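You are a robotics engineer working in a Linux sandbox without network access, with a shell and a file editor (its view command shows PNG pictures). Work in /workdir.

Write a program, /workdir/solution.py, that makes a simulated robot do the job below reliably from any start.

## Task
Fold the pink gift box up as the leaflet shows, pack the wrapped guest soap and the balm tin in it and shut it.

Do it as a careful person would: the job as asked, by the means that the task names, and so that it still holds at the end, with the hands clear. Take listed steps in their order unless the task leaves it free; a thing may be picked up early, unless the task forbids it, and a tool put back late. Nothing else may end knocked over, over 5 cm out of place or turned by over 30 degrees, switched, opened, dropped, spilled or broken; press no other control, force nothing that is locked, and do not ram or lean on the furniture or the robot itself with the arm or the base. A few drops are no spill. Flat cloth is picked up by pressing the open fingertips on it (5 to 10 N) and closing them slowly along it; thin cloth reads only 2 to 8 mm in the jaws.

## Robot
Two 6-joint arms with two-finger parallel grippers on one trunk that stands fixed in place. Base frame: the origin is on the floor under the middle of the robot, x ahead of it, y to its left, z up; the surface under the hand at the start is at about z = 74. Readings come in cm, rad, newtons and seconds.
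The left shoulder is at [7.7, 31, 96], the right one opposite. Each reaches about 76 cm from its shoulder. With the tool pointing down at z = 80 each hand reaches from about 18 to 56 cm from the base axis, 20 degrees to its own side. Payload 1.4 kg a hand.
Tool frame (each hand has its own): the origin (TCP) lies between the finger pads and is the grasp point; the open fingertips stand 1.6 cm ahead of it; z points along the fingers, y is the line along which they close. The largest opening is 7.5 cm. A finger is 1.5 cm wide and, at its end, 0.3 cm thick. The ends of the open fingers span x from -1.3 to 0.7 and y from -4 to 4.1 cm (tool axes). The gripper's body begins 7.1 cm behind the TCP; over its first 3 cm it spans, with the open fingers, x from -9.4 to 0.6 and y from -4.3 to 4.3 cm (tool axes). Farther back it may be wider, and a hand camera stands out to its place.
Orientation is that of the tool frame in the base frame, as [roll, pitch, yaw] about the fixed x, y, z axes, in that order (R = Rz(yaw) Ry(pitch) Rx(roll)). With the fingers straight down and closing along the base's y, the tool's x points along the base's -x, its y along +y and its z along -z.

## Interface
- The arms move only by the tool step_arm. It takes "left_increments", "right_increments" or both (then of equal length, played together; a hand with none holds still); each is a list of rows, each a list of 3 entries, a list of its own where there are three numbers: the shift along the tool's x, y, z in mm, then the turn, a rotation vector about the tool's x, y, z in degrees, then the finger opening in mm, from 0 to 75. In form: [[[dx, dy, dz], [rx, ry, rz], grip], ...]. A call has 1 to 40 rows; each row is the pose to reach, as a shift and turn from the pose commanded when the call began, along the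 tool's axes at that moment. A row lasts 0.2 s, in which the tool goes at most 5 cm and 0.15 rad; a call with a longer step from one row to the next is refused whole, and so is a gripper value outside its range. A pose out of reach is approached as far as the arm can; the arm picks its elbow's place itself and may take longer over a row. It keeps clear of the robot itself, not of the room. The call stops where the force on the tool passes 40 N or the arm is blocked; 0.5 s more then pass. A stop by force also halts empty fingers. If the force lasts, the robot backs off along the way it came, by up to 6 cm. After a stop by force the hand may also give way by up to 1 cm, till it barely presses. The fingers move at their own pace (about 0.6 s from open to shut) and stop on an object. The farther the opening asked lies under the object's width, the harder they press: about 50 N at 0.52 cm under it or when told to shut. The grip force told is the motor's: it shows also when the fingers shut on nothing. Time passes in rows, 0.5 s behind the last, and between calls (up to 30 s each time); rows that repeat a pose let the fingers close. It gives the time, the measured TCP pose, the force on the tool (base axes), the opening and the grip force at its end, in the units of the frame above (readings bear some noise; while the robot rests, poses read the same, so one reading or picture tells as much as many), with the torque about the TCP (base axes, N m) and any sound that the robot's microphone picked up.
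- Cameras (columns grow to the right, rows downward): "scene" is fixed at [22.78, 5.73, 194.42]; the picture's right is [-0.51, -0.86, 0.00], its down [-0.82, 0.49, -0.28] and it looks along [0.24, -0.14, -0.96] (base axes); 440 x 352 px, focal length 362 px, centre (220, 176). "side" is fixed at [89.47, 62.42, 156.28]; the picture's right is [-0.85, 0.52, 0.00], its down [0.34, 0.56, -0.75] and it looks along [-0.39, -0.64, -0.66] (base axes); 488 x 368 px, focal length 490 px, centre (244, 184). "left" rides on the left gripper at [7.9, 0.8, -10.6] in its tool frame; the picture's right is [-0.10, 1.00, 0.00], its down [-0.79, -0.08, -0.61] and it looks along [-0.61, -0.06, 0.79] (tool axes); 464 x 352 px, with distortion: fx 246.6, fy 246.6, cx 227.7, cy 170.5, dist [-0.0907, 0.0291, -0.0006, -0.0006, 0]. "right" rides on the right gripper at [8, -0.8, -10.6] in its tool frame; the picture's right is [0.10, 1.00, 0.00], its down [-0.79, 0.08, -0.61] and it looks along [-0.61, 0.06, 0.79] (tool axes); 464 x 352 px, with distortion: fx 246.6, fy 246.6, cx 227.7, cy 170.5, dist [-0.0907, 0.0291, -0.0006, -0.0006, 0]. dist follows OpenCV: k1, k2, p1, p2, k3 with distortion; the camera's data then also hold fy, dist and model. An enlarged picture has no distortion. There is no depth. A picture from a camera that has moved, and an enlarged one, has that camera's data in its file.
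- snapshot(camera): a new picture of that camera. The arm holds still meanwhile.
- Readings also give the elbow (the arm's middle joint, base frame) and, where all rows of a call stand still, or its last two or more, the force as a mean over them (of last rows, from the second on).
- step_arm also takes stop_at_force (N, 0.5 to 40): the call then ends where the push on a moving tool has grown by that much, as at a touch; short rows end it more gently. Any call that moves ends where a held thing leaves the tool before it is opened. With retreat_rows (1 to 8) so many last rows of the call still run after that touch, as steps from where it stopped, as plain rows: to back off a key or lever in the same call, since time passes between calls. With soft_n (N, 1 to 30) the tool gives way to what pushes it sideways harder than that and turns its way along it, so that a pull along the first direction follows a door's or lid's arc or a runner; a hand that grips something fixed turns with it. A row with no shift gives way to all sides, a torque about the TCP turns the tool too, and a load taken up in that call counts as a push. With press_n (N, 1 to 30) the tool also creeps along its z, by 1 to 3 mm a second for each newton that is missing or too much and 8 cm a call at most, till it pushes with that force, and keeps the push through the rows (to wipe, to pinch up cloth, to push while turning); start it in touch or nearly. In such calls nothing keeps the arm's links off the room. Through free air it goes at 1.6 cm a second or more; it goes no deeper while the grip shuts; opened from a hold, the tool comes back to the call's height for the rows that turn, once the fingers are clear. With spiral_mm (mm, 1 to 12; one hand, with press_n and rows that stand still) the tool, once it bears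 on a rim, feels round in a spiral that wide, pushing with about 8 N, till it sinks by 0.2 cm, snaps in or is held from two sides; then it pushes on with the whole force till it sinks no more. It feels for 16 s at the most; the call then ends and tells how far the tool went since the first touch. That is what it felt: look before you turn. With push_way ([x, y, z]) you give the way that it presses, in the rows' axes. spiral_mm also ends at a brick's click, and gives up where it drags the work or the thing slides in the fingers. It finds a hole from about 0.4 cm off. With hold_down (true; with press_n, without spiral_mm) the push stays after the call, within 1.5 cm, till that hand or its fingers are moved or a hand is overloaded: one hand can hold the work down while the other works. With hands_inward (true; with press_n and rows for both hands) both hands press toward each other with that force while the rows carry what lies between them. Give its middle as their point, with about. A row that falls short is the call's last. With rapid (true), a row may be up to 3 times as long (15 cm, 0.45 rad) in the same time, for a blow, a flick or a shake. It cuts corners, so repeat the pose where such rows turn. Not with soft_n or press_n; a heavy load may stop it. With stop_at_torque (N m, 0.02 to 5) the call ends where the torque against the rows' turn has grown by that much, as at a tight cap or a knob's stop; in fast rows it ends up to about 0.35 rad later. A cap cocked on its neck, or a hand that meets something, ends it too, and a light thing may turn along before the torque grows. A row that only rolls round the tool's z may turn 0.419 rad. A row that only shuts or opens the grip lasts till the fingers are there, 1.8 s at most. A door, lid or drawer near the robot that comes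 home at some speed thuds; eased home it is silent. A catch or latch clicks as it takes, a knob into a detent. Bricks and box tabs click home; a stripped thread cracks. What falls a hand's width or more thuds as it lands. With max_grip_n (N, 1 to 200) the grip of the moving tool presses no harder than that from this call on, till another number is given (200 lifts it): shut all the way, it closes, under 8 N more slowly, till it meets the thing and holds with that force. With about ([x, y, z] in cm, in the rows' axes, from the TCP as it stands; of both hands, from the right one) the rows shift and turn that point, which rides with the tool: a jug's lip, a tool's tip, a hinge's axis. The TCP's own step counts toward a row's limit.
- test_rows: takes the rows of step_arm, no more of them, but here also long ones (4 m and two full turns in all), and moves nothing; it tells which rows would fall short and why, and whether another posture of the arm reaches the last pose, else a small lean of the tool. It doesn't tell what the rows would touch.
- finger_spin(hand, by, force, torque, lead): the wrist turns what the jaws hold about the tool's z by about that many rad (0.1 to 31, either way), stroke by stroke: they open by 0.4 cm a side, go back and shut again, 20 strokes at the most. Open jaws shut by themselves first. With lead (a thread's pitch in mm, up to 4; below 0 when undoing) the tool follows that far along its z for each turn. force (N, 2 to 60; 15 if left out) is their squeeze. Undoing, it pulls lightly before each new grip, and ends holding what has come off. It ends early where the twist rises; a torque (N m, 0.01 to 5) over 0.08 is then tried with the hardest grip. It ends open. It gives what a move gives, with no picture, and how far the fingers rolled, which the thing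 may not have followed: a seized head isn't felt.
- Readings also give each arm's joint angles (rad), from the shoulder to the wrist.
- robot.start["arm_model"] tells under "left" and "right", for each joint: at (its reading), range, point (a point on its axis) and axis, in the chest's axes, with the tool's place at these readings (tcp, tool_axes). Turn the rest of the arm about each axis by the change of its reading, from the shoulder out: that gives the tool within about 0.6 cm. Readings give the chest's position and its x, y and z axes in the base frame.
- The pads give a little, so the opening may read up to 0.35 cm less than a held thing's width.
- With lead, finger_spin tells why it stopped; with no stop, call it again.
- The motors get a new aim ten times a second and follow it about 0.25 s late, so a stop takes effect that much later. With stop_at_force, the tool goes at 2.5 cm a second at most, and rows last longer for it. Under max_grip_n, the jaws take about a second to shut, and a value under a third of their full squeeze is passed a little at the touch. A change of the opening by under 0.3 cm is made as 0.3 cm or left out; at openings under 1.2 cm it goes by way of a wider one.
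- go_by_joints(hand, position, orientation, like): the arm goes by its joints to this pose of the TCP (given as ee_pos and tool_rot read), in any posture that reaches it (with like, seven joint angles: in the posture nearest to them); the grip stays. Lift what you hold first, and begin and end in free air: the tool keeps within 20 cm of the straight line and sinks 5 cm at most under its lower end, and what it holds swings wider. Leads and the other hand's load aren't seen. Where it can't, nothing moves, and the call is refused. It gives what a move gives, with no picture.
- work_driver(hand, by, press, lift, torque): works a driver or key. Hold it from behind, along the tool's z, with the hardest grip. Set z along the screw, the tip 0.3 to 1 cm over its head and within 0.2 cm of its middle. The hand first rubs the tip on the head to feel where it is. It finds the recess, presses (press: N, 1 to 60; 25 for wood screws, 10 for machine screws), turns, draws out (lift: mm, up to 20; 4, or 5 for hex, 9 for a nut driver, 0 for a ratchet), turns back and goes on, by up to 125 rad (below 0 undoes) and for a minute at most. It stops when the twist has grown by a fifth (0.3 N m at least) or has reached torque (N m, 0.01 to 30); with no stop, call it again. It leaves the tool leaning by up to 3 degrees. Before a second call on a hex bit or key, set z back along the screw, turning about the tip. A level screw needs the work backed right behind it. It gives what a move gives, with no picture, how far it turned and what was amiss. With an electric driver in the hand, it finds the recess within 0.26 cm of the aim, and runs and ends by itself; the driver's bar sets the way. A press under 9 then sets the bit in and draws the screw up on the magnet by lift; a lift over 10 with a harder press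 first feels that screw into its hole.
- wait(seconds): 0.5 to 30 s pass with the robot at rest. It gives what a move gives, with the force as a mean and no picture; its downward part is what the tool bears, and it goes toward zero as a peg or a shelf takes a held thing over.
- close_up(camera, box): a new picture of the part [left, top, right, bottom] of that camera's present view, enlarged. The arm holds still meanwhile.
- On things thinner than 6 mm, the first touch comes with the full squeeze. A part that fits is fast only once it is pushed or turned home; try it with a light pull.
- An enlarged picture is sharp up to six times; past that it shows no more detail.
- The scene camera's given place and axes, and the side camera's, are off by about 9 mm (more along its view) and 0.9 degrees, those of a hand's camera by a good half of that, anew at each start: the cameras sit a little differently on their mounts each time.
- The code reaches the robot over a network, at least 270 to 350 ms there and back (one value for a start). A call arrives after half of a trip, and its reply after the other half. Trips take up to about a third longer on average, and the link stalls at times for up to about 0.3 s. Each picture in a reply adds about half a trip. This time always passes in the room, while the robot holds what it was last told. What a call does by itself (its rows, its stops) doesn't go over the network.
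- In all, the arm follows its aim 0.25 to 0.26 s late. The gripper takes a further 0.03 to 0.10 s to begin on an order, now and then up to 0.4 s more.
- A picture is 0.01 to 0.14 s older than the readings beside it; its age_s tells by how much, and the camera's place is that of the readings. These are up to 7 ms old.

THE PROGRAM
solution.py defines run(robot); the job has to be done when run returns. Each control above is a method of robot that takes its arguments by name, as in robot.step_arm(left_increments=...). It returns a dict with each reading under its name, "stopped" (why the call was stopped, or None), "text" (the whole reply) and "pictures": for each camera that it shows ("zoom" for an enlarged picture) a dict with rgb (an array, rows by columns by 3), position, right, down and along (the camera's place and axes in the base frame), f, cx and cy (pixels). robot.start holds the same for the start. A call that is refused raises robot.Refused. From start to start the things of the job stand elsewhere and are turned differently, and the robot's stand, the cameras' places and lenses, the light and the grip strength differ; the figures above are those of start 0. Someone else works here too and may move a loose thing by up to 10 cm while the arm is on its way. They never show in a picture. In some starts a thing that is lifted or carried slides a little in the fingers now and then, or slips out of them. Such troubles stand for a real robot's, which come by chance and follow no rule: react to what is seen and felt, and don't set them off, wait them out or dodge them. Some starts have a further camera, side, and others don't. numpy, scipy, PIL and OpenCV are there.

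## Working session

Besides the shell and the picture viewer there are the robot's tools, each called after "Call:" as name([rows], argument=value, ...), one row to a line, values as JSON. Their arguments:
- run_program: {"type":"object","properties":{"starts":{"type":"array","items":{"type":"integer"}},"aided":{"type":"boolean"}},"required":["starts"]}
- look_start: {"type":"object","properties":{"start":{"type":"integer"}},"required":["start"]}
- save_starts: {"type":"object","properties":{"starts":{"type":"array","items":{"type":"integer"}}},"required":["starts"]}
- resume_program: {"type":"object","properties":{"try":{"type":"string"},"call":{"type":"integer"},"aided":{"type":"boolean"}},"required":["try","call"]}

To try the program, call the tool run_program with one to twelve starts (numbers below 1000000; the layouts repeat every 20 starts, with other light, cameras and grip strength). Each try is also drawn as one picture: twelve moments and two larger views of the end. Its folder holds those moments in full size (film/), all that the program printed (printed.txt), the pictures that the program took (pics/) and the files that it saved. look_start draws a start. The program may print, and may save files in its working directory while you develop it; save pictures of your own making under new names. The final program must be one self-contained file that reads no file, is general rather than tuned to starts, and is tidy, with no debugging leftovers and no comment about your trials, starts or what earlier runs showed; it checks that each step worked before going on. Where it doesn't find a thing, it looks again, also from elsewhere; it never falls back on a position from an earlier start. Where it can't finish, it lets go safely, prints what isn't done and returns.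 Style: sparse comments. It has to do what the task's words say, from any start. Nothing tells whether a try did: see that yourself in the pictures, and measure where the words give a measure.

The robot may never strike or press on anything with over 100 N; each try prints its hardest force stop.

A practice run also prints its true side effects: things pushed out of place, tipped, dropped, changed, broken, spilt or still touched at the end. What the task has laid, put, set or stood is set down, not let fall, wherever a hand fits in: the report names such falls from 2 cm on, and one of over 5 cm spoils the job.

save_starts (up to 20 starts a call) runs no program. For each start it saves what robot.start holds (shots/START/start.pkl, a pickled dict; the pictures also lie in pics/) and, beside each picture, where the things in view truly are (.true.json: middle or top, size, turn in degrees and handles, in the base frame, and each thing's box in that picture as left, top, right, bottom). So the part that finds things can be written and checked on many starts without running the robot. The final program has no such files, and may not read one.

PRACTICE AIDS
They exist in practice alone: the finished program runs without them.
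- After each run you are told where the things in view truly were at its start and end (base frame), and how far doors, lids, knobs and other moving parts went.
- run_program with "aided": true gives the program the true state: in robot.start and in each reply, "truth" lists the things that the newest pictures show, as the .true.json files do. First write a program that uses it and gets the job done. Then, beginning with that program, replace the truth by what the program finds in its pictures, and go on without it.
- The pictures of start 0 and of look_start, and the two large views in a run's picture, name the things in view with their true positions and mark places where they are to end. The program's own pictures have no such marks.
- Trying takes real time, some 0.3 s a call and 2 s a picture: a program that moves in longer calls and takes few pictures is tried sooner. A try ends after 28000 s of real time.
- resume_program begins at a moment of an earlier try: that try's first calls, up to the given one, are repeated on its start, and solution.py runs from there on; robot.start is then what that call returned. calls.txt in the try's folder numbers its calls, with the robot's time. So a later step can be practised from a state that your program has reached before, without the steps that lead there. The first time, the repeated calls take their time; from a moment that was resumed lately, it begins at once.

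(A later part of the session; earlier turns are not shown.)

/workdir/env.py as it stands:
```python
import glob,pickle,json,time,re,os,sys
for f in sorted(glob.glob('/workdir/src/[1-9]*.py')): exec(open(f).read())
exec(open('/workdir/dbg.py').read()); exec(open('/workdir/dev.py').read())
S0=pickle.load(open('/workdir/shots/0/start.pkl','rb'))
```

```bash
cd /workdir && export OMP_NUM_THREADS=1 OPENBLAS_NUM_THREADS=1 && python t55.py 2>&1 | head -120; cat src/40_arm.py | sed -n 1,194p
```

```text
087_start2 842
819 li-8 wL0 ba90 tip [23.4 19.6 -0.5] z [-0.5 -0.8  0.2] x [0.1 0.1 1. ]
820 li-8 wL0 ba90 tip [17.6 12.  -1.9] z [-0.5 -0.8  0.2] x [0.1 0.1 1. ]
821 li-8 wL0 ba90 tip [17.4 11.9 -1.8] z [-0.5 -0.8  0.2] x [0.1 0.1 1. ]
822 li-8 wL3 ba90 tip [16.4 11.9 -0.8] z [-0.5 -0.8  0.2] x [0.1 0.2 1. ]
823 li-8 wL14 ba90 tip [15.6 12.3  2.3] z [-0.5 -0.8  0.4] x [0.1 0.4 0.9]
824 li-8 wL27 ba90 tip [15.4 12.7  2.4] z [-0.5 -0.7  0.5] x [0.1 0.6 0.8]
825 li-8 wL49 ba90 tip [15.3 13.4  2.3] z [-0.5 -0.4  0.7] x [0.1 0.8 0.6]
826 li-8 wL66 ba90 tip [15.3 12.6  2.3] z [-0.5 -0.6  0.6] x [-0.1  0.8  0.7]
827 li-15 wL76 ba90 tip [14.8 12.   2.5] z [-0.3 -0.8  0.4] x [-0.3  0.5  0.8]
828 li-22 wL90 ba90 tip [15.2 11.7  2.4] z [-0.2 -0.8  0.6] x [-0.4  0.6  0.6]
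829 li-29 wL102 ba84 tip [14.6 12.6  2.4] z [-0.1 -0.6  0.8] x [-0.5  0.7  0.5]
830 li-43 wL106 ba84 tip [14.9 12.5  2.5] z [ 0.1 -0.6  0.8] x [-0.7  0.6  0.5]
831 li-34 wL100 ba84 tip [14.3 12.8  2.4] z [ 0.  -0.7  0.7] x [-0.6  0.6  0.6]
832 li-24 wL82 ba84 tip [14.  12.9  3. ] z [-0.1 -0.9  0.5] x [-0.5  0.5  0.7]
087_start9 782
760 li-10 wL0 ba89 tip [22.8 19.3  0.8] z [-0.3 -0.9  0.1] x [0.1 0.1 1. ]
761 li-10 wL0 ba89 tip [16.9 12.3 -1.7] z [-0.3 -0.9  0.1] x [0.1 0.1 1. ]
762 li-10 wL2 ba90 tip [16.8 12.3 -0.7] z [-0.3 -0.9  0.2] x [0.1 0.2 1. ]
769 li-14 wL5 ba90 tip [18.1  4.4  1.9] z [-0.2 -0.8 -0.5] x [-0.7 -0.3  0.7]
770 li-18 wL0 ba88 tip [18.   4.2  1. ] z [-0.1 -0.8 -0.6] x [-0.7 -0.3  0.6]
771 li-12 wL6 ba88 tip [17.4  4.7  2.9] z [-0.2 -0.8 -0.5] x [-0.7 -0.3  0.7]
087_start9 811
788 li-10 wL8 ba89 tip [22.2 19.7 -0.5] z [-0.5 -0.8  0.2] x [0.  0.2 1. ]
789 li-10 wL8 ba89 tip [17.2 12.1 -1.6] z [-0.5 -0.8  0.2] x [0.  0.2 1. ]
790 li-10 wL11 ba89 tip [16.6 12.1 -0.6] z [-0.5 -0.8  0.2] x [0.  0.2 1. ]
087_start2 896
876 li-20 wR0 ba89 tip [ 16.8 -12.1  -1.4] z [-0.2  0.9 -0.3] x [0.  0.3 0.9]
877 li-20 wR5 ba89 tip [ 16.6 -12.3  -0.9] z [-0.3  0.8 -0.5] x [-0.2  0.5  0.9]
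878 li-20 wR40 ba89 tip [ 15.6 -13.4   0.7] z [-0.4  0.9  0.2] x [-0.3 -0.4  0.9]
884 li-27 wR4 ba90 tip [17.8 -4.3  2. ] z [-0.2  0.8 -0.6] x [-0.6  0.3  0.7]
885 li-30 wR-4 ba89 tip [17.6 -4.   0.7] z [-0.2  0.7 -0.7] x [-0.6  0.4  0.6]
886 li-23 wR1 ba89 tip [17.4 -4.2  2.3] z [-0.3  0.8 -0.6] x [-0.5  0.4  0.8]
087_start2 640
629 oL90 tL81 tip [-0.9  8.1  6.6] z [ 0.1 -0.2 -1. ] x [-0.   1.  -0.2]
630 oL90 tL81 tip [-1.   8.   6.5] z [ 0.1 -0.2 -1. ] x [ 0.   1.  -0.2]
631 oL90 tL81 tip [-1.1  8.   6.3] z [ 0.1 -0.2 -1. ] x [ 0.   1.  -0.2]
087_start9 574
563 oL90 tL81 tip [-0.8  8.3  6.7] z [ 0.1 -0.2 -1. ] x [-0.   1.  -0.2]
564 oL90 tL81 tip [-0.8  8.3  6.6] z [ 0.1 -0.2 -1. ] x [-0.   1.  -0.2]
565 oL90 tL81 tip [-0.9  8.3  6.5] z [ 0.1 -0.2 -1. ] x [-0.   1.  -0.2]
087_start7 514
503 oL90 tL81 tip [-0.6  8.3  6.8] z [ 0.1 -0.2 -1. ] x [-0.   1.  -0.2]
504 oL90 tL81 tip [-0.7  8.3  6.6] z [ 0.1 -0.2 -1. ] x [-0.   1.  -0.2]
505 oL90 tL81 tip [-0.7  8.3  6.6] z [ 0.1 -0.2 -1. ] x [-0.   1.  -0.2]
087_start6 522
511 oL90 tL91 tip [-0.7  7.9  6.7] z [ 0.2  0.  -1. ] x [-0.  1.  0.]
512 oL90 tL92 tip [-0.7  7.9  6.7] z [ 0.2  0.  -1. ] x [-0.  1.  0.]
513 oL90 tL93 tip [-0.8  7.9  6.6] z [ 0.2  0.  -1. ] x [-0.  1.  0.]
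087_start9 673
662 oR90 tR81 tip [-0.8 -8.3  6.8] z [ 0.  0. -1.] x [-0.  1.  0.]
663 oR90 tR89 tip [-0.7 -8.3  6.7] z [ 0.  0. -1.] x [-0.  1.  0.]
664 oR90 tR90 tip [-0.8 -8.3  6.6] z [ 0.  0. -1.] x [-0.  1.  0.]
# ---------------------------------------------------------------- the arms
# A hand's pose is that of the tool's axes at the middle of the fingertips.

TIP = shift(z=1.6)
BEAM = cuboid((-6, 16), (-43, 43), (82, 89.3))
TRUNK = cuboid((-6, 16), (-43, 43), (70, 89.3))
SHOULDER = cuboid((0, 12), (25, 35), (89, 103))
MAST = cuboid((-6, 8), (-6, 6), (89, 170))
BALL = cuboid((-1, 0, 1), (-1, 0, 1), (-1, 0, 1))
BALL = BALL[BALL.any(1)] / norm(BALL[BALL.any(1)], axis=1)[:, None]

# Errors of an arm: joint zeros, sag under weight, base shift and tilt, camera shift and turn.
USUAL_ERROR = np.r_[np.zeros(6), 0.001, 0.001, 0.005, 0.011, np.zeros(11)]
ERROR_SPREAD = np.r_[[0.02] * 6, 0.003, 0.003, 0.01, 0.01, [0.4] * 3, [0.005] * 2, [0.8] * 3, [0.012] * 3]
JOINT_STIFFNESS = np.array([80, 80, 80, 10, 10, 10.0])
MOST_GIVE = 0.29


class Step:
    """A hand's pose, its opening in cm (None: as before), and the force and torque (N cm) that it should exert."""

    def __init__(self, pose, grip=None, force=(0, 0, 0), torque=(0, 0, 0)):
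        self.pose, self.grip, self.force, self.torque = pose, grip, np.array(force, float), np.array(torque, float)

    def toward(self, other, t):
        return Step(blend(self.pose, other.pose, t), self.grip + t * (other.grip - self.grip),
                    self.force + t * (other.force - self.force), self.torque + t * (other.torque - self.torque))

    def push(self, force, point):
        """The same step with a further force, exerted at that point."""
        return Step(self.pose, self.grip, self.force + force, self.torque + np.cross(point - self.pose[:3, 3], force))

    def placed(self, T):
        return Step(T @ self.pose, self.grip, T[:3, :3] @ self.force, T[:3, :3] @ self.torque)


def hand_hulls(width):
    """Convex parts of a hand in its own axes: fingers, body, motor, stalk and camera."""
    parts = []
    for k in (-1, 1):
        rings = [cuboid((x, 0.6), (k * width / 2, k * (width / 2 + thick)), (z,))
                 for z, x, thick in ((0, -0.6, 0.3), (-5, -3.8, 1.6), (-8.7, -8.5, 2.2))]
        parts += [np.r_[rings[0], rings[1]], np.r_[rings[1], rings[2]]]
    return parts + [cuboid((-9.4, 0.6), (-4.3, 4.3), (-8.7, -12)), cuboid((-8, -0.8), (-3.6, 3.6), (-12, -19)),
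                    cuboid((0, 8), (-1.3, 1.3), (-11.5, -14)), cuboid((6.5, 11), (-2.6, 2.6), (-11, -15.5))]


def hand_balls(width):
    """Balls that fill a hand, as rows of x, y, z and radius in its own axes."""
    balls = []
    for z in (-0.15, -0.9, -1.7, -2.7, -3.8, -5, -6.3, -7.6):
        r, x = (np.interp(-z, (0, 5, 8.7), values) for values in ((0.15, 0.8, 1.1), (-0.6, -3.8, -8.5)))
        balls += [(x, k * (width / 2 + r), z, r) for x in np.linspace(x + r, 0.6 - r, 2 + int(-z / 2.6)) for k in (-1, 1)]
    balls += [(*p, 1.8) for p in cuboid((-7.8, -4.4, -1), (-2.7, 0, 2.7), (-10.4,))]
    balls += [(x, 0, -12.6, 1.3) for x in (1.5, 3.5, 5.5)]
    return np.array(balls + [(8.7, 0, -13, 2.3), (-4.4, 0, -14, 3.8), (-4.4, 0, -18.2, 4)])


class Arm:
    """An arm's kinematics, its errors, its readings and the pose it was last told."""

    def __init__(self, start, name):
        self.name, self.side = name, 1 if name == 'left' else -1
        model = start['arm_model'][name]
        chest = pose(np.array(start['chest axes']).T, start['chest position'])
        self.live = [i for i, axis in enumerate(model['axis']) if any(axis)]
        self.zero, self.range = np.array(model['at'])[self.live], np.array(model['range'])[self.live]
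        self.points = apply(chest, np.array(model['point'])[self.live])
        axes = np.array(model['axis'])[self.live] @ chest[:3, :3].T
        self.axes = axes / norm(axes, axis=1)[:, None]
        self.skews = np.cross(np.eye(3), self.axes[:, None])
        self.home = chest @ pose(Rotation.from_matrix(np.array(model['tool_axes']).T).as_matrix(), model['tcp'])
        T, p, _ = self.chain(np.radians([0, 0, 90, 0, 90, 0]))
        self.shoulder, self.offset = np.r_[p[0, :2], p[1, 2]], p[1, 0] - p[0, 0]
        self.upper, self.fore, self.neck = norm(p[2] - p[1]), norm(p[3] - p[2]), p[4, 0] - p[3, 0]
        self.crook = np.arctan2(p[3, 2] - p[2, 2], p[3, 0] - p[2, 0])
        self.wrist = apply(inv(T @ TIP), p[3] + (self.neck, 0, 0))
        self.error = USUAL_ERROR.copy()
        self.note(start)
        self.mount = inv(self.read) @ camera_pose(start['pictures'][name])
        self.aim, self.step = self.read, Step(self.now(), self.width)

    def note(self, reply):
        self.q = np.array(reply[self.name + '_joint angles'])[self.live]
        self.read = pose(Rotation.from_euler('xyz', reply[self.name + '_tool_rot']).as_matrix(),
                         reply[self.name + '_ee_pos'])
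        self.width, self.force = reply[self.name + '_width'], np.array(reply[self.name + '_wrist_force'])

    def chain(self, q):
        """The tool's pose and each joint's point and axis, for one set of joint angles or many."""
        angles = (q - self.zero)[..., None, None]
        R = np.eye(3) + np.sin(angles) * self.skews + (1 - np.cos(angles)) * (self.skews @ self.skews)
        links = np.zeros(q.shape + (4, 4))
        links[..., :3, :3], links[..., 3, 3] = R, 1
        links[..., :3, 3] = self.points - (R @ self.points[..., None])[..., 0]
        for j in range(1, 6):
            links[..., j, :, :] = links[..., j - 1, :, :] @ links[..., j, :, :]
        points = (links[..., :3, :3] @ self.points[..., None])[..., 0] + links[..., :3, 3]
        return links[..., 5, :, :] @ self.home, points, (links[..., :3, :3] @ self.axes[..., None])[..., 0]

    def balls(self, poses, width):
        """Centres and radii of balls that fill the hand, the forearm and, with the last four, the upper arm at these poses."""
        hand, q = hand_balls(width), self.joints(poses)[0]
        centres = spread(poses, hand[:, :3])
        swing, slope = -self.side * q[:, 0], np.cumsum(q[:, 1:4], 1)

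        def toward(angle):
            return np.c_[np.sin(angle) * np.cos(swing), np.sin(angle) * np.sin(swing), np.cos(angle)]

        root = self.shoulder + self.offset * toward(0 * swing + np.pi / 2)
        upper = [root + t * self.upper * toward(slope[:, 0]) for t in (0.25, 0.5, 0.75, 1)]
        elbow = upper[-1] + 4 * toward(slope[:, 1] - np.pi / 2)
        wrist, motor = centres[:, -1] - self.neck * toward(slope[:, 2]), centres[:, -1] + 6.3 * toward(slope[:, 2] - np.pi / 2)
        links = [motor, (motor + wrist) / 2] + [wrist + t * (elbow - wrist) for t in np.linspace(0, 1, 7)]
        return np.concatenate([centres, np.stack(links + upper, 1)], 1), np.r_[hand[:, 3], 4.2, 3.5, [4.5] * 11]

    def joints(self, poses):
        """Joint angles for hand poses, and the room left to the limits in rad (below 0: out of reach)."""
        R = poses[..., :3, :3]
        w = poses[..., :3, 3] + R @ self.wrist - self.shoulder
        swing = np.arctan2(w[..., 1], w[..., 0])
        c, s = np.cos(swing)[..., None], np.sin(swing)[..., None]
        ahead, aside = c * R[..., 0, :] + s * R[..., 1, :], c * R[..., 1, :] - s * R[..., 0, :]
        pitch = np.arctan2(-R[..., 2, 2], ahead[..., 2])
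        pitch = np.where(pitch < -np.pi / 2, pitch + 2 * np.pi, pitch)
        r = np.hypot(w[..., 0], w[..., 1]) - self.offset - self.neck * np.cos(pitch)
        z = w[..., 2] + self.neck * np.sin(pitch)
        span = np.hypot(r, z)
        bend = np.arccos(np.clip((span ** 2 - self.upper ** 2 - self.fore ** 2) / (2 * self.upper * self.fore), -1, 1))
        lean = np.arctan2(r, z) - np.arctan2(self.fore * np.sin(bend), self.upper + self.fore * np.cos(bend))
        q = np.stack([-self.side * swing, lean, bend + self.crook, pitch - lean - bend - self.crook + np.pi / 2,
                      np.pi / 2 + self.side * np.arcsin(np.clip(aside[..., 2], -1, 1)),
                      self.side * np.arctan2(-aside[..., 0], aside[..., 1])], -1)
        room = np.minimum(q - self.range[:, 0], self.range[:, 1] - q).min(-1)
        return q, np.minimum(room, (self.upper + self.fore - 0.5 - span) / 10)

    def loads(self, q):
        """Rough torques of the arm's own weight on its joints, but for the first and the last."""
        T, p, axes = self.chain(q)
        hand = spread(T, np.array([[-4.35, 0, -9]]))
        centres = np.concatenate([(p[..., 1:3, :] + p[..., 2:4, :]) / 2, p[..., 4:, :], hand], -2)
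        borne = np.triu(np.ones((4, 5))) * (1.3, 1.0, 0.45, 0.4, 0.7)
        levers = borne @ centres - borne.sum(1)[:, None] * p[..., 1:5, :]
        return np.sum(np.cross(levers, (0, 0, -0.0981)) * axes[..., 1:5, :], -1)

    def sag(self, q, error, loads=None):
        """How far the joints truly are from their readings."""
        loads = self.loads(q) if loads is None else loads
        return error[:6] + (error[6:10] * loads) @ np.eye(6)[1:5]

    def base(self, error):
        return shift(*error[10:13]) @ about(self.shoulder, rmat([*error[13:15], 0]))

    def true_tool(self, q, error, loads=None):
        return self.base(error) @ self.chain(q + self.sag(q, error, loads))[0]

    def now(self):
        """Where the hand truly is."""
        return self.true_tool(self.q, self.error) @ inv(self.chain(self.q)[0]) @ self.read @ TIP

    def camera(self):
        return self.now() @ inv(TIP) @ self.mount @ nudge(self.error[15:])

    def give(self, q, force, torque):
        """How far the joints yield under a load at the fingertips, and how far that turns the hand."""
        T, points, axes = self.chain(q)
        give = (np.cross(axes, (T @ TIP)[..., None, :3, 3] - points) @ force + axes @ torque) / 100 / JOINT_STIFFNESS
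        return give, norm((give[..., None] * axes).sum(-2), axis=-1)

    def told(self, poses, force, torque):
        """The hand poses to command so that the hand truly comes to these, exerting that force and torque."""
        q = self.joints(inv(self.base(self.error)) @ poses)[0]
        q = q - self.sag(q, self.error)
        give, turn = self.give(q, force, torque)
        give /= np.maximum(1, turn / MOST_GIVE)[..., None]
        return self.chain(q + give)[0] @ inv(self.true_tool(q, self.error)) @ poses

    def order(self, step):
        return self.told(step.pose, step.force, step.torque) @ inv(TIP)

    def forget_aim(self):
        self.aim, self.step = self.read, Step(self.now(), self.step.grip)

    def hulls(self, own_view=False):
        T = self.now()
        parts = [apply(T, part) for part in hand_hulls(self.width)]
        if own_view:
            return parts[:5]
        _, p, axes = self.chain(self.q)
        crook = p[2] - 4 * np.cross(axes[2], p[3] - p[2]) / self.fore
        p = [p[1], p[2], crook, p[3], apply(T, self.wrist), p[4] + (p[4] - apply(T, self.wrist)) / 4]
        return parts + [np.r_[a + 5.5 * BALL, b + 5.5 * BALL] for a, b in zip(p, p[1:])]
```

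```bash
cd /workdir && cat tq.sh; sed -n '/^81[89]\|^82[0-9]\|^83[0-5]/p' runs/087_start2/trace.txt | cut -c1-420; cat dev.py | head -150
```

```text
#!/bin/sh
# tq.sh RUN a b side(L/R) hand(left/right)
python3 - "$@" <<'P'
import sys,re,glob
d=glob.glob('/workdir/runs/'+sys.argv[1]+'*')[0]; a,b=int(sys.argv[2]),int(sys.argv[3]); keys=sys.argv[4].split(','); hand=sys.argv[5]
for l in open(d+'/trace.txt'):
    n=int(l.split()[0])
    if a<=n<=b:
        head=l.split('|')[0].replace('back ear','be').replace('front ear','fe'); v=dict(re.findall(r'(\w+)=(\S+)',head))
        h=[p for p in l.split('|') if p.strip().startswith(hand)][0].strip()[len(hand):]
        print(n,' '.join(f'{k[:2]}{v.get(k,0)}' for k in keys),re.sub(' +',' ',h))
P
818 1808 close_up x=37.6 y=-15.8 front=90 back=90 outerL=90 front earL=90 outerR=90 back earL=90 front earR=90 topL=81 back earR=90 topR=91 lid=-8 innerR=89 innerL=98 tuck=-1 | soap [ 37.4 -12.4  75.3] 89 |  tin [ 37.4 -19.2  75.2] 176 | left w0.00 g0 [0] | right w0.00 g0 [0]
819 1811 step_arm x=37.6 y=-15.8 front=90 back=90 outerL=90 front earL=90 outerR=90 back earL=90 front earR=90 topL=81 back earR=90 topR=91 lid=-8 innerR=89 innerL=98 tuck=-1 | soap [ 37.4 -12.4  75.3] 89 |  tin [ 37.4 -19.2  75.2] 176 | left w0.00 g35 [45.   4.9 92.8] | right w0.25 g51 [ 31.9 -19.5  79.2]
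820 1814 step_arm x=37.6 y=-15.8 front=90 back=90 outerL=90 front earL=90 outerR=90 back earL=90 front earR=90 topL=81 back earR=90 topR=91 lid=-8 innerR=89 innerL=98 tuck=-1 | soap [ 37.4 -12.4  75.3] 89 |  tin [ 37.4 -19.2  75.2] 176 | left w0.00 g36 [45.7 -2.7 86.9] | right w0.25 g51 [ 31.9 -19.5  79.2]
821 1815 step_arm x=37.6 y=-15.8 front=90 back=90 outerL=90 front earL=90 outerR=90 back earL=90 front earR=90 topL=81 back earR=90 topR=91 lid=-8 innerR=89 innerL=98 tuck=-1 | soap [ 37.4 -12.4  75.3] 89 |  tin [ 37.4 -19.2  75.2] 176 | left w0.00 g35 [45.6 -2.8 86.7] | right w0.25 g52 [ 31.9 -19.5  79.2]
822 1817 step_arm x=37.6 y=-15.8 front=90 back=90 outerL=90 front earL=90 outerR=90 back earL=90 front earR=90 topL=81 back earR=90 topR=91 lid=-8 innerR=89 innerL=98 tuck=-1 wingL=3 | soap [ 37.4 -12.4  75.3] 89 |  tin [ 37.4 -19.2  75.2] 176 | left w0.00 g36 [44.3 -2.8 85.9] | right w0.25 g51 [ 31.9 -19.5  79.2]
823 1818 step_arm x=37.6 y=-15.8 front=90 back=90 outerL=90 front earL=90 outerR=90 back earL=90 front earR=90 topL=81 back earR=90 topR=91 lid=-8 innerR=89 innerL=98 tuck=-1 wingL=14 | soap [ 37.4 -12.4  75.4] 89 |  tin [ 37.4 -19.2  75.3] 176 | left w0.00 g35 [40.3 -3.3 85.7] | right w0.25 g51 [ 31.9 -19.5  79.2]
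824 1820 step_arm x=37.6 y=-15.8 front=90 back=90 outerL=90 front earL=90 outerR=90 back earL=90 front earR=90 topL=81 back earR=90 topR=91 lid=-8 innerR=89 innerL=98 tuck=-1 wingL=27 | soap [ 37.4 -12.4  75.3] 89 |  tin [ 37.4 -19.2  75.2] 176 | left w0.00 g35 [39.2 -3.9 85.7] | right w0.25 g52 [ 31.9 -19.5  79.2]
825 1821 step_arm x=37.7 y=-15.9 yaw=-1.6 front=89 back=90 outerL=90 front earL=90 outerR=90 back earL=90 front earR=90 topL=81 back earR=90 topR=91 lid=-8 innerR=89 innerL=98 tuck=-1 wingL=49 | soap [ 37.6 -12.5  75.3] 88 |  tin [ 37.4 -19.4  75.2] 175 | left w0.00 g35 [38.2 -5.4 85.9] | right w0.25 g51 [ 31.9 -19.5  79.2]
826 1823 step_arm x=37.7 y=-15.9 yaw=-1.7 front=89 back=90 outerL=90 front earL=90 outerR=90 back earL=90 front earR=90 topL=81 back earR=90 topR=91 lid=-8 innerR=89 innerL=98 tuck=-1 wingL=66 | soap [ 37.7 -12.5  75.3] 88 |  tin [ 37.5 -19.4  75.2] 174 | left w0.00 g36 [37.8 -7.6 86.4] | right w0.25 g51 [ 31.9 -19.6  79.2]
827 1825 step_arm x=37.7 y=-15.9 yaw=-1.7 front=89 back=90 outerL=90 front earL=90 outerR=90 back earL=90 front earR=90 topL=81 back earR=90 topR=91 lid=-15 innerR=89 innerL=98 tuck=-1 wingL=76 | soap [ 37.7 -12.5  75.3] 88 |  tin [ 37.5 -19.4  75.2] 174 | left w0.00 g36 [38.1 -9.3 86.7] | right w0.25 g51 [ 31.9 -19.6  79.2]
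828 1826 step_arm x=37.7 y=-15.9 yaw=-1.7 front=89 back=90 outerL=90 front earL=90 outerR=90 back earL=90 front earR=90 topL=81 back earR=90 topR=91 lid=-22 innerR=89 innerL=98 tuck=-1 wingL=90 | soap [ 37.7 -12.5  75.3] 88 |  tin [ 37.5 -19.4  75.2] 174 | left w0.00 g35 [ 39.4 -10.4  87.3] | right w0.25 g51 [ 32.  -19.6  79.2]
829 1828 step_arm x=37.7 y=-15.9 yaw=-1.7 front=89 back=84 outerL=90 front earL=90 outerR=90 back earL=90 front earR=90 topL=81 back earR=90 topR=91 lid=-29 innerR=89 innerL=98 tuck=-1 wingL=102 | soap [ 37.7 -12.5  75.3] 88 |  tin [ 37.5 -19.4  75.2] 174 | left w0.00 g36 [ 40.5 -11.3  87.5] | right w0.25 g51 [ 32.  -19.6  79.2]
830 1829 step_arm x=37.7 y=-15.9 yaw=-1.7 front=89 back=84 outerL=90 front earL=90 outerR=90 back earL=90 front earR=90 topL=81 back earR=90 topR=91 lid=-43 innerR=89 innerL=98 tuck=-1 wingL=106 | soap [ 37.7 -12.5  75.3] 88 |  tin [ 37.5 -19.4  75.2] 174 | left w0.00 g35 [ 42.  -11.7  87.8] | right w0.25 g51 [ 32.  -19.6  79.2]
831 1830 step_arm x=37.7 y=-15.9 yaw=-1.7 front=89 back=84 outerL=90 front earL=90 outerR=90 back earL=90 front earR=90 topL=81 back earR=90 topR=91 lid=-34 innerR=89 innerL=98 tuck=-1 wingL=100 | soap [ 37.7 -12.5  75.3] 88 |  tin [ 37.5 -19.4  75.2] 174 | left w0.00 g35 [ 40.4 -11.2  87.7] | right w0.25 g51 [ 32.  -19.5  79.2]
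832 1832 step_arm x=37.7 y=-15.9 yaw=-1.7 front=89 back=84 outerL=90 front earL=90 outerR=90 back earL=90 front earR=90 topL=81 back earR=90 topR=91 lid=-24 innerR=89 innerL=98 tuck=-1 wingL=82 | soap [ 37.7 -12.5  75.3] 88 |  tin [ 37.5 -19.4  75.2] 174 | left w0.00 g35 [ 38.7 -10.2  87.4] | right w0.25 g50 [ 32.  -19.6  79.2]
833 1833 step_arm x=37.7 y=-15.9 yaw=-1.7 front=89 back=84 outerL=90 front earL=90 outerR=90 back earL=90 front earR=90 topL=81 back earR=90 topR=91 lid=-20 innerR=89 innerL=98 tuck=-1 wingL=56 | soap [ 37.7 -12.5  75.3] 88 |  tin [ 37.5 -19.4  75.2] 174 | left w0.00 g36 [38.3 -9.4 87.8] | right w0.25 g51 [ 32.  -19.6  79.2]
834 1834 step_arm x=37.7 y=-15.9 yaw=-1.7 front=89 back=84 outerL=90 front earL=90 outerR=90 back earL=90 front earR=90 topL=81 back earR=90 topR=91 lid=-20 innerR=89 innerL=98 tuck=-1 wingL=56 | soap [ 37.7 -12.5  75.3] 88 |  tin [ 37.5 -19.4  75.2] 174 | left w0.00 g36 [37.6 -8.  87.8] | right w0.25 g52 [ 32.  -19.5  79.2]
835 1838 step_arm x=37.7 y=-15.9 yaw=-1.5 front=89 back=84 outerL=90 front earL=90 outerR=90 back earL=90 front earR=90 topL=81 back earR=90 topR=91 lid=-20 innerR=89 innerL=98 tuck=-1 wingL=56 | soap [ 37.6 -12.5  75.3] 88 |  tin [ 37.5 -19.4  75.2] 175 | left w0.00 g35 [37.7 -7.9 87.8] | right w2.05 g0 [ 31.8 -19.4  82.8]
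# ---- development harness (not part of the final program)
import pickle, os, sys, time
np.set_printoptions(precision=2, suppress=True, linewidth=170)
GIFT_NAMES = {'soap': 'wrapped guest soap', 'tin': 'balm tin'}
def say(*a, **k):
    with open('log.txt', 'a') as f: print(*a, **k, file=f)
class Spy:
    def __init__(s, robot):
        s._r = robot; s.start = robot.start; s.Refused = robot.Refused; s.n = 0; s.T = {}; s.log = []; s.clock = 0; s.seen(robot.start)
    def seen(s, r):
        for t in r.get('truth', []) or []: s.T[t['name'].replace('pink gift box', 'box').strip()] = dict(t, n=s.n)
        s.clock = r.get('clock', s.clock)
    def __getattr__(s, name):
        def f(**kw):
            r = getattr(s._r, name)(**kw); s.n += 1; s.seen(r); s.last = r
            if name in ('step_arm', 'wait'):
                for l in r['text'].split('\n'):
                    if l.strip() and not l.startswith(('clock', 'left_', 'right_', 'chest', 'right joints', 'left joints')) and 'so far' not in l: say(f' [{s.n}]>>', l.replace('out of reach, approached as far as the arm can','OOR').replace('; the commanded pose is now the measured one','')[:110], end=' ')
            if 'box' in s.T:
                with open('trace.txt', 'a') as f: f.write(f"{s.n} {s.clock:.0f} {name} " + fmt(s.truth()) + ''.join(' | %s %s %.0f' % (k[-4:], np.array(s.T[k]['centre']), s.T[k]['yaw']) for k in GIFT_NAMES.values() if k in s.T) + ''.join(' | %s w%.2f g%.0f %s' % (a, r.get(a + '_width', 0), r.get(a + '_gripper_force', 0), np.array(r.get(a + '_ee_pos', [0])).round(1)) for a in ('left', 'right')) + '\n')
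            return r
        return f
    def angles(s):
        short = lambda k: k[4:].replace('left ', 'L').replace('right ', 'R').replace(' wall', '').replace('wall ', '').replace('front ear', 'fe').replace('back ear', 'be').replace('lid ', '').replace(' flap', '')
        return ' '.join(f"{short(k)}={t['now']:.0f}" + ('?' if t['n'] < s.n - 1 else '') for k, t in s.T.items() if 'now' in t and abs(t['now']) > .7)
    def truth(s):
        b = s.T['box']; st = dict(x=b['centre'][0], y=b['centre'][1], yaw=wrap(b['yaw'] + 90))
        for k, t in s.T.items():
            if 'now' in t:
                w = k[4:].split(); side = {'left': 'L', 'right': 'R'}.get(w[0], '')
                if side: w = w[1:]
                nm = ' '.join(w[:2]) if 'ear' in w else 'top' if 'top' in w else 'wing' if 'wing' in w else 'tuck' if 'tuck' in w else w[0]
                if nm + side in PANELS: st[nm + side] = t['now']
        F = panel_frames(dict(st, x=0, y=0, yaw=0)); A = [0j]; B = [complex(*b['centre'][:2])]
        for k, i, c in (('lid', 'lid', (17.92, 0)), ('left inner wall', 'innerL', (0, 19.66)), ('right inner wall', 'innerR', (0, -19.66)), ('left outer wall', 'outerL', (0, 12.24)), ('right outer wall', 'outerR', (0, -12.24)), ('front wall', 'front', (-9.05, 0)), ('back wall', 'back', (9.05, 0))):
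            t = s.T.get('box ' + k)
            if t and t['n'] == b['n'] and i in ('outerL', 'outerR', 'front', 'back'): A.append(complex(*apply(F[NAMES.index(i)], (*c, 0))[:2])); B.append(complex(*t['centre'][:2]))
        if len(A) > 2:
            A = np.array(A); B = np.array(B); r = np.sum((B - B.mean()) * np.conj(A - A.mean())); st['yaw'] += np.clip(wrap(np.degrees(np.angle(r)) - st['yaw']), -.5, .5)
        return st
    def box(s):
        st = s.truth(); T = s.T['gauge']['T'] @ box_axes(st)
        return dict(st, x=T[0, 3], y=T[1, 3], yaw=np.degrees(np.arctan2(T[1, 0], T[0, 0])))
    def set_gauge(s, box): s.T['gauge'] = dict(T=box_axes(box) @ inv(box_axes(s.truth())))
def freeze(o):
    d = dict(o.__dict__); d.pop('robot', None); d.pop('rig', None); d.pop('table', None); return d
def ck_key(rig): return ' '.join('%.2f' % v for a in rig.arms for v in np.insert(a.q, 2, 0))
def checkpoint(name, rig, **extra):
    arms = [dict(freeze(a), step=a.step.__dict__) for a in rig.arms]
    d = {k: v for k, v in freeze(rig).items() if k not in ('left', 'right', 'arms')}
    pickle.dump(dict(arms=arms, rig=d, extra=extra, n=rig.robot.n, T=rig.robot.T), open(f'ck_{name}.pkl', 'wb'))
    open(f'ck_{name}.key', 'w').write(ck_key(rig))
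    pass
def restore(path, robot):
    c = pickle.load(open(path, 'rb')); rig = Rig.__new__(Rig); rig.__dict__.update(c['rig']); rig.robot = robot
    arms = []
    for d in c['arms']:
        a = Arm.__new__(Arm); a.__dict__.update(d); a.step = Step(**a.step); a.skews = np.cross(np.eye(3), a.axes[:, None]); arms.append(a)
    rig.left, rig.right = rig.arms = tuple(arms); robot.n = c['n']; robot.T = {**c['T'], **robot.T}
    return rig, c['extra']
def tipin(arm, state): return (inv(box_axes(state)) @ arm.now())[:3, 3]
def fmt(st): return ' '.join(f'{k}={v:.1f}' if k in ('x', 'y', 'yaw') else f'{k}={v:.0f}' for k, v in st.items() if abs(v) > .7)
def tell(steps, room, state=None, every=1):
    B = inv(box_axes(state)) if state else np.eye(4)
    for s, r in list(zip(steps, room))[::every]:
        T = B @ s.pose; z = T[:3, 2]; tilt = np.degrees(np.arccos(-z[2])); az = np.degrees(np.arctan2(z[1], z[0]))
        S = (rz(az) @ ry(-tilt) @ DOWN).T @ T[:3, :3]
        print('  p%5.1f%6.1f%5.1f az%5.0f tilt%3.0f spin%5.0f' % (*T[:3, 3], az, tilt, np.degrees(np.arctan2(S[1, 0], S[0, 0]))), np.minimum(r, 2).round(1))
class FakeRobot:
    Refused = Exception
    def __init__(s, st): s.start = st

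def thaw(cls, d):
    o = cls.__new__(cls); o.__dict__.update(d); return o
def pack_view(v): return dict(rgb=v.rgb, T=v.T, f=v.f, dist=v.dist, cx=v.centre[0] + .5, cy=v.centre[1] + .5, hidden=v.hidden)
def unpack_view(d):
    v = View(d, d['T']); v.hidden = d['hidden']; return v
def short(k): return k.replace('front ear', 'fe').replace('back ear', 'be').replace('outer', 'o').replace('inner', 'i').replace('top', 't').replace('wing', 'w')
def diff(a, b, tol=1.5): return ' '.join(f'{k}={v:.1f}' if k in PLACE else f'{short(k)}={v:.0f}' for k, v in a.items() if abs(v - b.get(k, 0)) > (.3 if k in 'xy' else tol))
def errors(st, truth):
    e = {k: st[k] - truth[k] for k in st}
    for k in 'LR': e['top' + k] += e.pop('inner' + k)
    return ' '.join(f'{short(k)}{v:+.1f}' if k in PLACE else f'{short(k)}{v:+.0f}' for k, v in e.items() if abs(v) > (.35 if k in 'xy' else 1.3 if k == 'yaw' else 5 if k in ('front', 'back', 'lid') else 14))
class Dev(Job):
    use_truth = False; stop = None; tag = ''
    def true_state(s): return {**dict.fromkeys(NAMES[1:], 0.), **s.rig.robot.box()}
    def track(s, views, free):
        rec = dict(tag=s.tag, seen=s.seen, expected=s.state, truth=s.true_state(), views=[pack_view(v) for v in views], free=list(free))
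        st, clear = Job.track(s, views, free); n = s.rig.robot.n; bad = errors(st, rec['truth'])
        if len(views) > 1 and (bad or not clear or s.keep): pickle.dump(rec, open(f'obs_{n:04d}.pkl', 'wb'))
        if len(views) > 1 and (bad or not clear): say(f'\n   err{n}', bad, '' if clear else 'UNCLEAR', end='')
        return st, clear
    keep = False; last = None
    def observe(s):
        r = s.rig.robot; before = s.last or s.seen; Job.observe(s); truth = s.last = s.true_state()
        if s.use_truth: s.state = s.seen = truth
        say('\n  =>', diff(truth, before), f'[n{r.n} t{r.clock:.0f}]'); s.ck()
    def has_moved(s, *a):
        old = s.state; m = Job.has_moved(s, *a)
        if m: say('MOVED', (place_of(s.state) - place_of(old)).round(1), 'err', (place_of(s.state) - place_of(s.true_state())).round(1), end=' ')
        return m
    def true_gifts(s):
        r = s.rig.robot
        return {k: r.T['gauge']['T'] @ pose(rz(r.T[n]['yaw']), np.r_[r.T[n]['centre'][:2], r.T[n]['foot_top_z'][0]]) for k, n in GIFT_NAMES.items() if n in r.T}
    def spot(s, gift, views, centre, reach, cell=.25):
        ok = Job.spot(s, gift, views, centre, reach, cell); T = s.true_gifts().get(gift.name, np.eye(4))
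        say('spot', (gift.pose - T)[:2, 3].round(1) if ok else 'NONE', end=' ')
        if not ok or norm((gift.pose - T)[:2, 3]) > .7: pickle.dump(dict(name=gift.name, truth=s.true_state(), views=[pack_view(v) for v in views], gifts=s.true_gifts(), centre=centre), open(f'gift_{s.rig.robot.n:04d}.pkl', 'wb'))
        return ok
    def next_step(s):
        n = Job.next_step(s); s.tag = n and n[0].__name__ + ' ' + n[1]
        if s.stop and s.tag and s.tag.startswith(s.stop): raise Trouble('stop')
        if n and getattr(s, 'said', None) != (s.tag, s.rig.robot.n): s.said = (s.tag, s.rig.robot.n); say('#', s.tag, end=' ')
        return n
    def drag(s, place): say('drag', np.round(place), end=' '); Job.drag(s, place)
    def carry(s, place): say('carry', np.round(place), end=' '); Job.carry(s, place)
    def begin(s, task):
        room = s.plan(task)[2]; say('room', room[:-1].min(0).round(1), room[-1].round(1), end=' '); return Job.begin(s, task)
    def follow(s, worker, steps, pace=.8, feel=False):
        s.following = (worker, s.true_state()); s.lag = 0; s.wide = 0
        try: Job.follow(s, worker, steps, pace, feel)
        finally: s.following = None; say('lag%.1f' % s.lag + ('w%.1f' % s.wide) * bool(s.wide > .6), end=' ')
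    following = None
    def must(s, paths, **o):
        try: Job.must(s, paths, **o)
        finally:
            if s.following:
                t = s.true_state(); name = s.tag.split(' ', 1)[1]; keys = {'inner': ['outer' + name[-1], 'top' + name[-1], name], 'lid': ['lid', 'tuck'], 'tuck': ['lid', 'tuck']}.get(name.rstrip('LR'), [name])
                w = s.following[0]; s.lag = max(s.lag, norm((w.step.pose - w.now())[:3, 3])); s.wide = max(s.wide, w.width - w.step.grip)
                if name == 'back' and w is s.left: keys = ['back', 'lid']
                say('/'.join('%.0f' % t[k] for k in keys), end=' ')
    def back_off(s): say('\n  !! back off', end=' '); Job.back_off(s)
    def ck(s):
        d = {k: v for k, v in s.__dict__.items() if k in ('state', 'seen', 'done', 'tries')}
        checkpoint(f'{s.rig.robot.n:04d}', s.rig, job=d, gifts={k: g.pose for k, g in s.gifts.items()})
def resume(robot, path, cls=None):
    robot = Spy(robot); rig, ex = restore(glob.glob('/workdir/runs/' + path)[-1], robot)
    rig.stopped = ''; d = pickle.load(open(sorted(glob.glob('/workdir/runs/*_' + path.split('/')[0].split('_')[-1] + '/table.pkl'))[-1], 'rb')); table = Table([unpack_view(v) for v in d['views']], d['blank']); job = (cls or Dev)(rig, ex['job']['state'], table); job.__dict__.update(ex['job'])
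    for k, T in ex['gifts'].items(): job.gifts[k].pose = T
    return job
def fresh(robot, cls=None):
    robot = Spy(robot); rig = Rig(robot); T0 = globals()['Table']
    def Tab(views, blank): pickle.dump(dict(views=[pack_view(v) for v in views], blank=blank), open('table.pkl', 'wb')); return T0(views, blank)
    globals()['Table'] = Tab; blank, table = survey(rig); globals()['Table'] = T0
    robot.set_gauge(blank); say('cal', fmt(blank), 'gauge', twist(robot.T['gauge']['T']), 'n', robot.n)
    job = (cls or Dev)(rig, blank, table); job.ck(); return job
def finish(job):
    try: job.run(); print('DONE', end=' '); job.withdraw()
    except Trouble as t: print('FAILED', t, end=' ')
    print(job.tag, f't={job.rig.robot.clock:.0f} n={job.rig.robot.n} cpu={time.process_time():.0f}', {k: v for k, v in job.tries.items() if v > 1})
```

```bash
cd /workdir && grep -h -A1 "fold_wing" runs/08[2-7]_start*/log.txt /dev/null | head -0; for f in runs/07[6-9]_start*/log.txt runs/08*_start*/log.txt; do grep "# fold_wing" $f | sed "s|^|$(echo $f | cut -d/ -f2) |" | cut -c1-210; done | sed 's/room \[[^]]*\] \[[^]]*\]//' | tail -60
```

```text
081_start0 # fold_wing wingL  2 28 44 59 102 120 138 158 172 145 125 111 96 
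081_start0 # fold_wing wingR  5 19 40 68 102 123 136 156 172 151 129 116 98 
082_start1 # fold_wing wingL  1 31 44 59 77 124 138 157 172 147 125 110 96 
082_start1 # fold_wing wingR  5 24 46 70 99 123 138 158 172 149 129 115 98 
082_start3 # fold_wing wingL  5 20 19 21 24 26 35 29 24 32 34 33 31 
082_start3 # fold_wing wingL  16 24 40 68 106 120 135 147 160 141 122 110 95 
082_start3 # fold_wing wingR carry [ 40. -14.   0.] 
086_start17 # fold_wing wingL  4 42 20 20 16 15 15 9 4 13 13 13 13 lag1.9 
086_start17 # fold_wing wingL  13 34 52 74 98 117 138 156 172 148 126 112 94 lag1.0 
086_start17 # fold_wing wingR  5 29 50 71 95 115 136 152 172 148 126 110 94 lag0.6 
086_start4 # fold_wing wingL  1 39 52 73 95 115 134 152 171 147 124 112 95 lag1.2 
086_start4 # fold_wing wingR  6 36 58 78 98 118 136 152 171 145 126 112 97 lag0.9 
086_start5 # fold_wing wingL  4 36 54 67 85 101 116 127 137 126 109 94 76 lag1.1 
086_start5 # fold_wing wingL  73 102 118 136 156 172 149 126 113 96 lag0.8 
086_start5 # fold_wing wingR  5 34 57 67 82 98 110 124 133 123 105 90 72 lag1.0 
087_start12 # fold_wing wingL  3 35 55 73 99 118 136 152 169 145 124 111 95 lag0.9 
087_start12 # fold_wing wingR  5 33 55 77 97 121 136 157 172 148 126 113 96 lag0.9 
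087_start13 # fold_wing wingL  2 37 53 73 96 115 133 151 168 144 122 109 93 lag1.3 
087_start13 # fold_wing wingR  4 28 49 72 96 120 136 158 172 150 128 114 96 lag0.7 
087_start2 # fold_wing wingL  3 14 27 49 66 76 90 102 106 100 82 56 56 lag1.7 
087_start2 # fold_wing wingL  56 76 98 114 132 150 166 145 124 110 94 lag0.8 
087_start2 # fold_wing wingR  5 40 16 16 14 14 8 4 -4 1 5 5 5 lag1.2 
087_start2 # fold_wing wingR  13 14 14 14 13 13 13 11 8 10 10 10 10 lag1.3 
087_start2 # fold_wing wingR  18 37 15 15 14 14 14 11 8 11 11 11 11 lag1.5 
087_start2 # fold_wing wingR  19 37 19 19 19 17 10 5 -4 1 6 6 6 lag1.6 
087_start2 # fold_wing wingR  16 12 12 12 11 11 5 -0 -6 0 4 4 4 lag1.5 
087_start2 # fold_wing wingR 
087_start6 # fold_wing wingL  2 33 51 75 100 119 137 157 172 150 127 112 97 lag1.2 
087_start6 # fold_wing wingR  6 29 53 75 100 117 136 156 172 148 126 113 98 lag0.5 
087_start7 # fold_wing wingL  2 35 52 74 99 118 136 153 171 146 125 112 96 lag0.9 
087_start7 # fold_wing wingR  5 28 53 76 98 121 138 157 172 152 130 115 97 lag0.6 
087_start9 # fold_wing wingL  2 12 12 12 12 12 10 5 0 6 8 8 8 lag2.0 
087_start9 # fold_wing wingL  11 13 21 34 56 65 78 88 94 86 48 48 48 lag1.8 
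087_start9 # fold_wing wingL  48 77 48 48 33 25 22 31 36 36 36 lag0.9 
087_start9 # fold_wing wingL  37 54 48 47 43 35 21 19 24 35 35 35 lag1.2 
087_start9 # fold_wing wingL  35 56 46 45 41 35 23 19 24 34 34 34 lag1.2 
087_start9 # fold_wing wingL 
```

```bash
cd /workdir && cat env.py ed.py mk.sh ex/go.py ex/full.py; sed -n 150,200p dev.py; sed -n '/def play/,$p' src/50_rig.py | head -90
```

```text
import glob,pickle,json,time,re,os,sys
for f in sorted(glob.glob('/workdir/src/[1-9]*.py')): exec(open(f).read())
exec(open('/workdir/dbg.py').read()); exec(open('/workdir/dev.py').read())
S0=pickle.load(open('/workdir/shots/0/start.pkl','rb'))
def sub(p, old, new, n=1):
    p='/workdir/'+p; s=open(p).read(); assert old in s, (p, old); open(p,'w').write(s.replace(old,new,n))
def between(p, a, b, new):
    p='/workdir/'+p; s=open(p).read(); i=s.index(a); j=s.index(b,i) if b else len(s); open(p,'w').write(s[:i]+new+s[j:])
#!/bin/bash
# mk.sh [experiment]: build solution.py
if [ -z "$1" ]; then cat src/*.py > solution.py; else (echo "import os; os.environ['OMP_NUM_THREADS']=os.environ['OPENBLAS_NUM_THREADS']='1'"; cat src/[1-9]*.py dev.py ex/$1.py) > solution.py; fi
python -m py_compile solution.py
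python /workdir/lint.py
def run(robot): finish(auto_resume(robot))
def run(robot): finish(fresh(robot))
    print(job.tag, f't={job.rig.robot.clock:.0f} n={job.rig.robot.n} cpu={time.process_time():.0f}', {k: v for k, v in job.tries.items() if v > 1})
import glob
def auto_resume(robot, run='*', cls=None):
    q = np.array([*robot.start['left_joint angles'], *robot.start['right_joint angles']])
    fs = sorted(glob.glob(f'/workdir/runs/{run}/ck_*.key'))[::-1]; f = min(fs, key=lambda f: round(abs(np.array(open(f).read().split(), float) - q).max(), 2))
    say('resumed', f); return resume(robot, f[len('/workdir/runs/'):-3] + 'pkl', cls)
    def play(self, rows, free=False, **options):
        """Runs a row of steps with each arm; False if the motion was cut short."""
        orders = {arm: [(arm.aim, arm.step.grip)] for arm in rows}
        for i in range(max(len(steps) for steps in rows.values())):
            steps = {arm: r[min(i, len(r) - 1)] for arm, r in rows.items()}
            ends = {arm: (orders[arm][-1][0], arm.order(step)) for arm, step in steps.items()}
            count = int(max(row_count(*e, 4.7, 8.2) for e in ends.values())) + 1
            for arm, step in steps.items():
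                orders[arm] += [(blend(*ends[arm], (n + 1) / count), step.grip) for n in range(count)]
                arm.step = step
        for first in range(1, len(orders[arm]), 40):
            arguments = dict(options)
            for arm, all_rows in orders.items():
                part = all_rows[first:first + 40]
                ways = [(twist(inv(arm.aim) @ T), grip) for T, grip in part]
                arguments[arm.name + '_increments'] = [
                    [(10 * w[:3]).tolist(), np.degrees(w[3:]).tolist(), float(np.clip(10 * grip, 0, 75))]
                    for w, grip in ways]
                arm.aim = part[-1][0]
            reply = self.robot.step_arm(**arguments)
            self.heard, self.stopped = self.heard + reply['text'], reply['stopped'] or ''
            for arm in self.arms:
                arm.note(reply)
            if reply['stopped'] or 'out of reach' in reply['text']:
                for arm in orders:
                    arm.forget_aim()
                return False
        for arm in orders if free else ():
            arm.aim = blend(arm.aim, arm.read, 0.6)
        return True

    def move(self, paths, pace=2.0, turn=6.0, hold=1, **options):
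        """Takes each hand through its steps on straight lines, in time with the other hand."""
        rows = {arm: [arm.step] for arm in paths}
        for i in range(max(len(path) for path in paths.values())):
            legs = {}
            for arm, path in paths.items():
                a, b = rows[arm][-1], path[min(i, len(path) - 1)]
                legs[arm] = a, Step(b.pose, a.grip if b.grip is None else b.grip, b.force, b.torque)
            count = int(max(max(row_count(a.pose, b.pose, pace, turn), norm(a.force - b.force) / 2.5)
                            for a, b in legs.values())) + 1
            for arm, (a, b) in legs.items():
                rows[arm] += [a.toward(b, (n + 1) / count) for n in range(count)]
        return self.play({arm: r[1:] + r[-1:] * hold for arm, r in rows.items()}, **options)

    def route(self, arm, goal, clear):
        """Poses that lead through the air to the goal, with the hand that high over the table on the way."""
        def raised(T, height):
            best = T
            for rise in np.arange(1, height - lowest(T) + 1):
                for back in range(12):
                    inward = (arm.shoulder - T[:3, 3]) * (1, 1, 0)
                    higher = shift(*(inward / norm(inward) * back + (0, 0, rise))) @ T
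                    if arm.joints(higher)[1] > 0.02:
                        best = higher
                        break
            return best

        start = arm.step.pose
        for height in np.arange(clear, 36, 3):
            a, b = raised(start, height), raised(goal, height)
            qa, qb = arm.joints(a)[0], arm.joints(b)[0]
            across = [arm.chain(qa + t * (qb - qa))[0] @ TIP for t in np.linspace(0, 1, 9)[1:-1]]
            ends = min(beam_gap(start), beam_gap(goal), 2.5)
            if beam_gap(np.array(across)).min() >= ends and min(map(lowest, across)) > clear - 2:
                break
        return [a, *across, b, goal]

    def travel(self, goals, clear=10.0):
        """Brings each hand to its step by way of the given height."""
        for _ in range(2):
            rows = {}
            for arm, goal in goals.items():
                poses = [arm.step.pose, *self.route(arm, goal.pose, clear)]
                time = np.cumsum([0] + [row_count(A, B, 3.8, 7) + 1e-6 for A, B in zip(poses, poses[1:])])
                marks = np.interp(np.linspace(0, time[-1], int(time[-1]) + 2)[1:-1], time, np.arange(len(time)))
                rows[arm] = [Step(blend(poses[int(m)], poses[int(m) + 1], m % 1), goal.grip if m > 1 else arm.step.grip)
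                             for m in marks] + [goal] * 3
            if self.play(rows, free=True):
                return
        raise Trouble('an arm could not get where it was sent')

    def look(self, arm):
        view = View(self.robot.snapshot(camera=arm.name)['pictures'][arm.name], arm.camera())
        view.hide(arm.hulls(own_view=True) + self.other(arm).hulls() + [BEAM])
        return view

    def look_down(self, centre=None, size=50.0):
        """A view from the scene camera, enlarged to that size around a point."""
        if centre is None:
```

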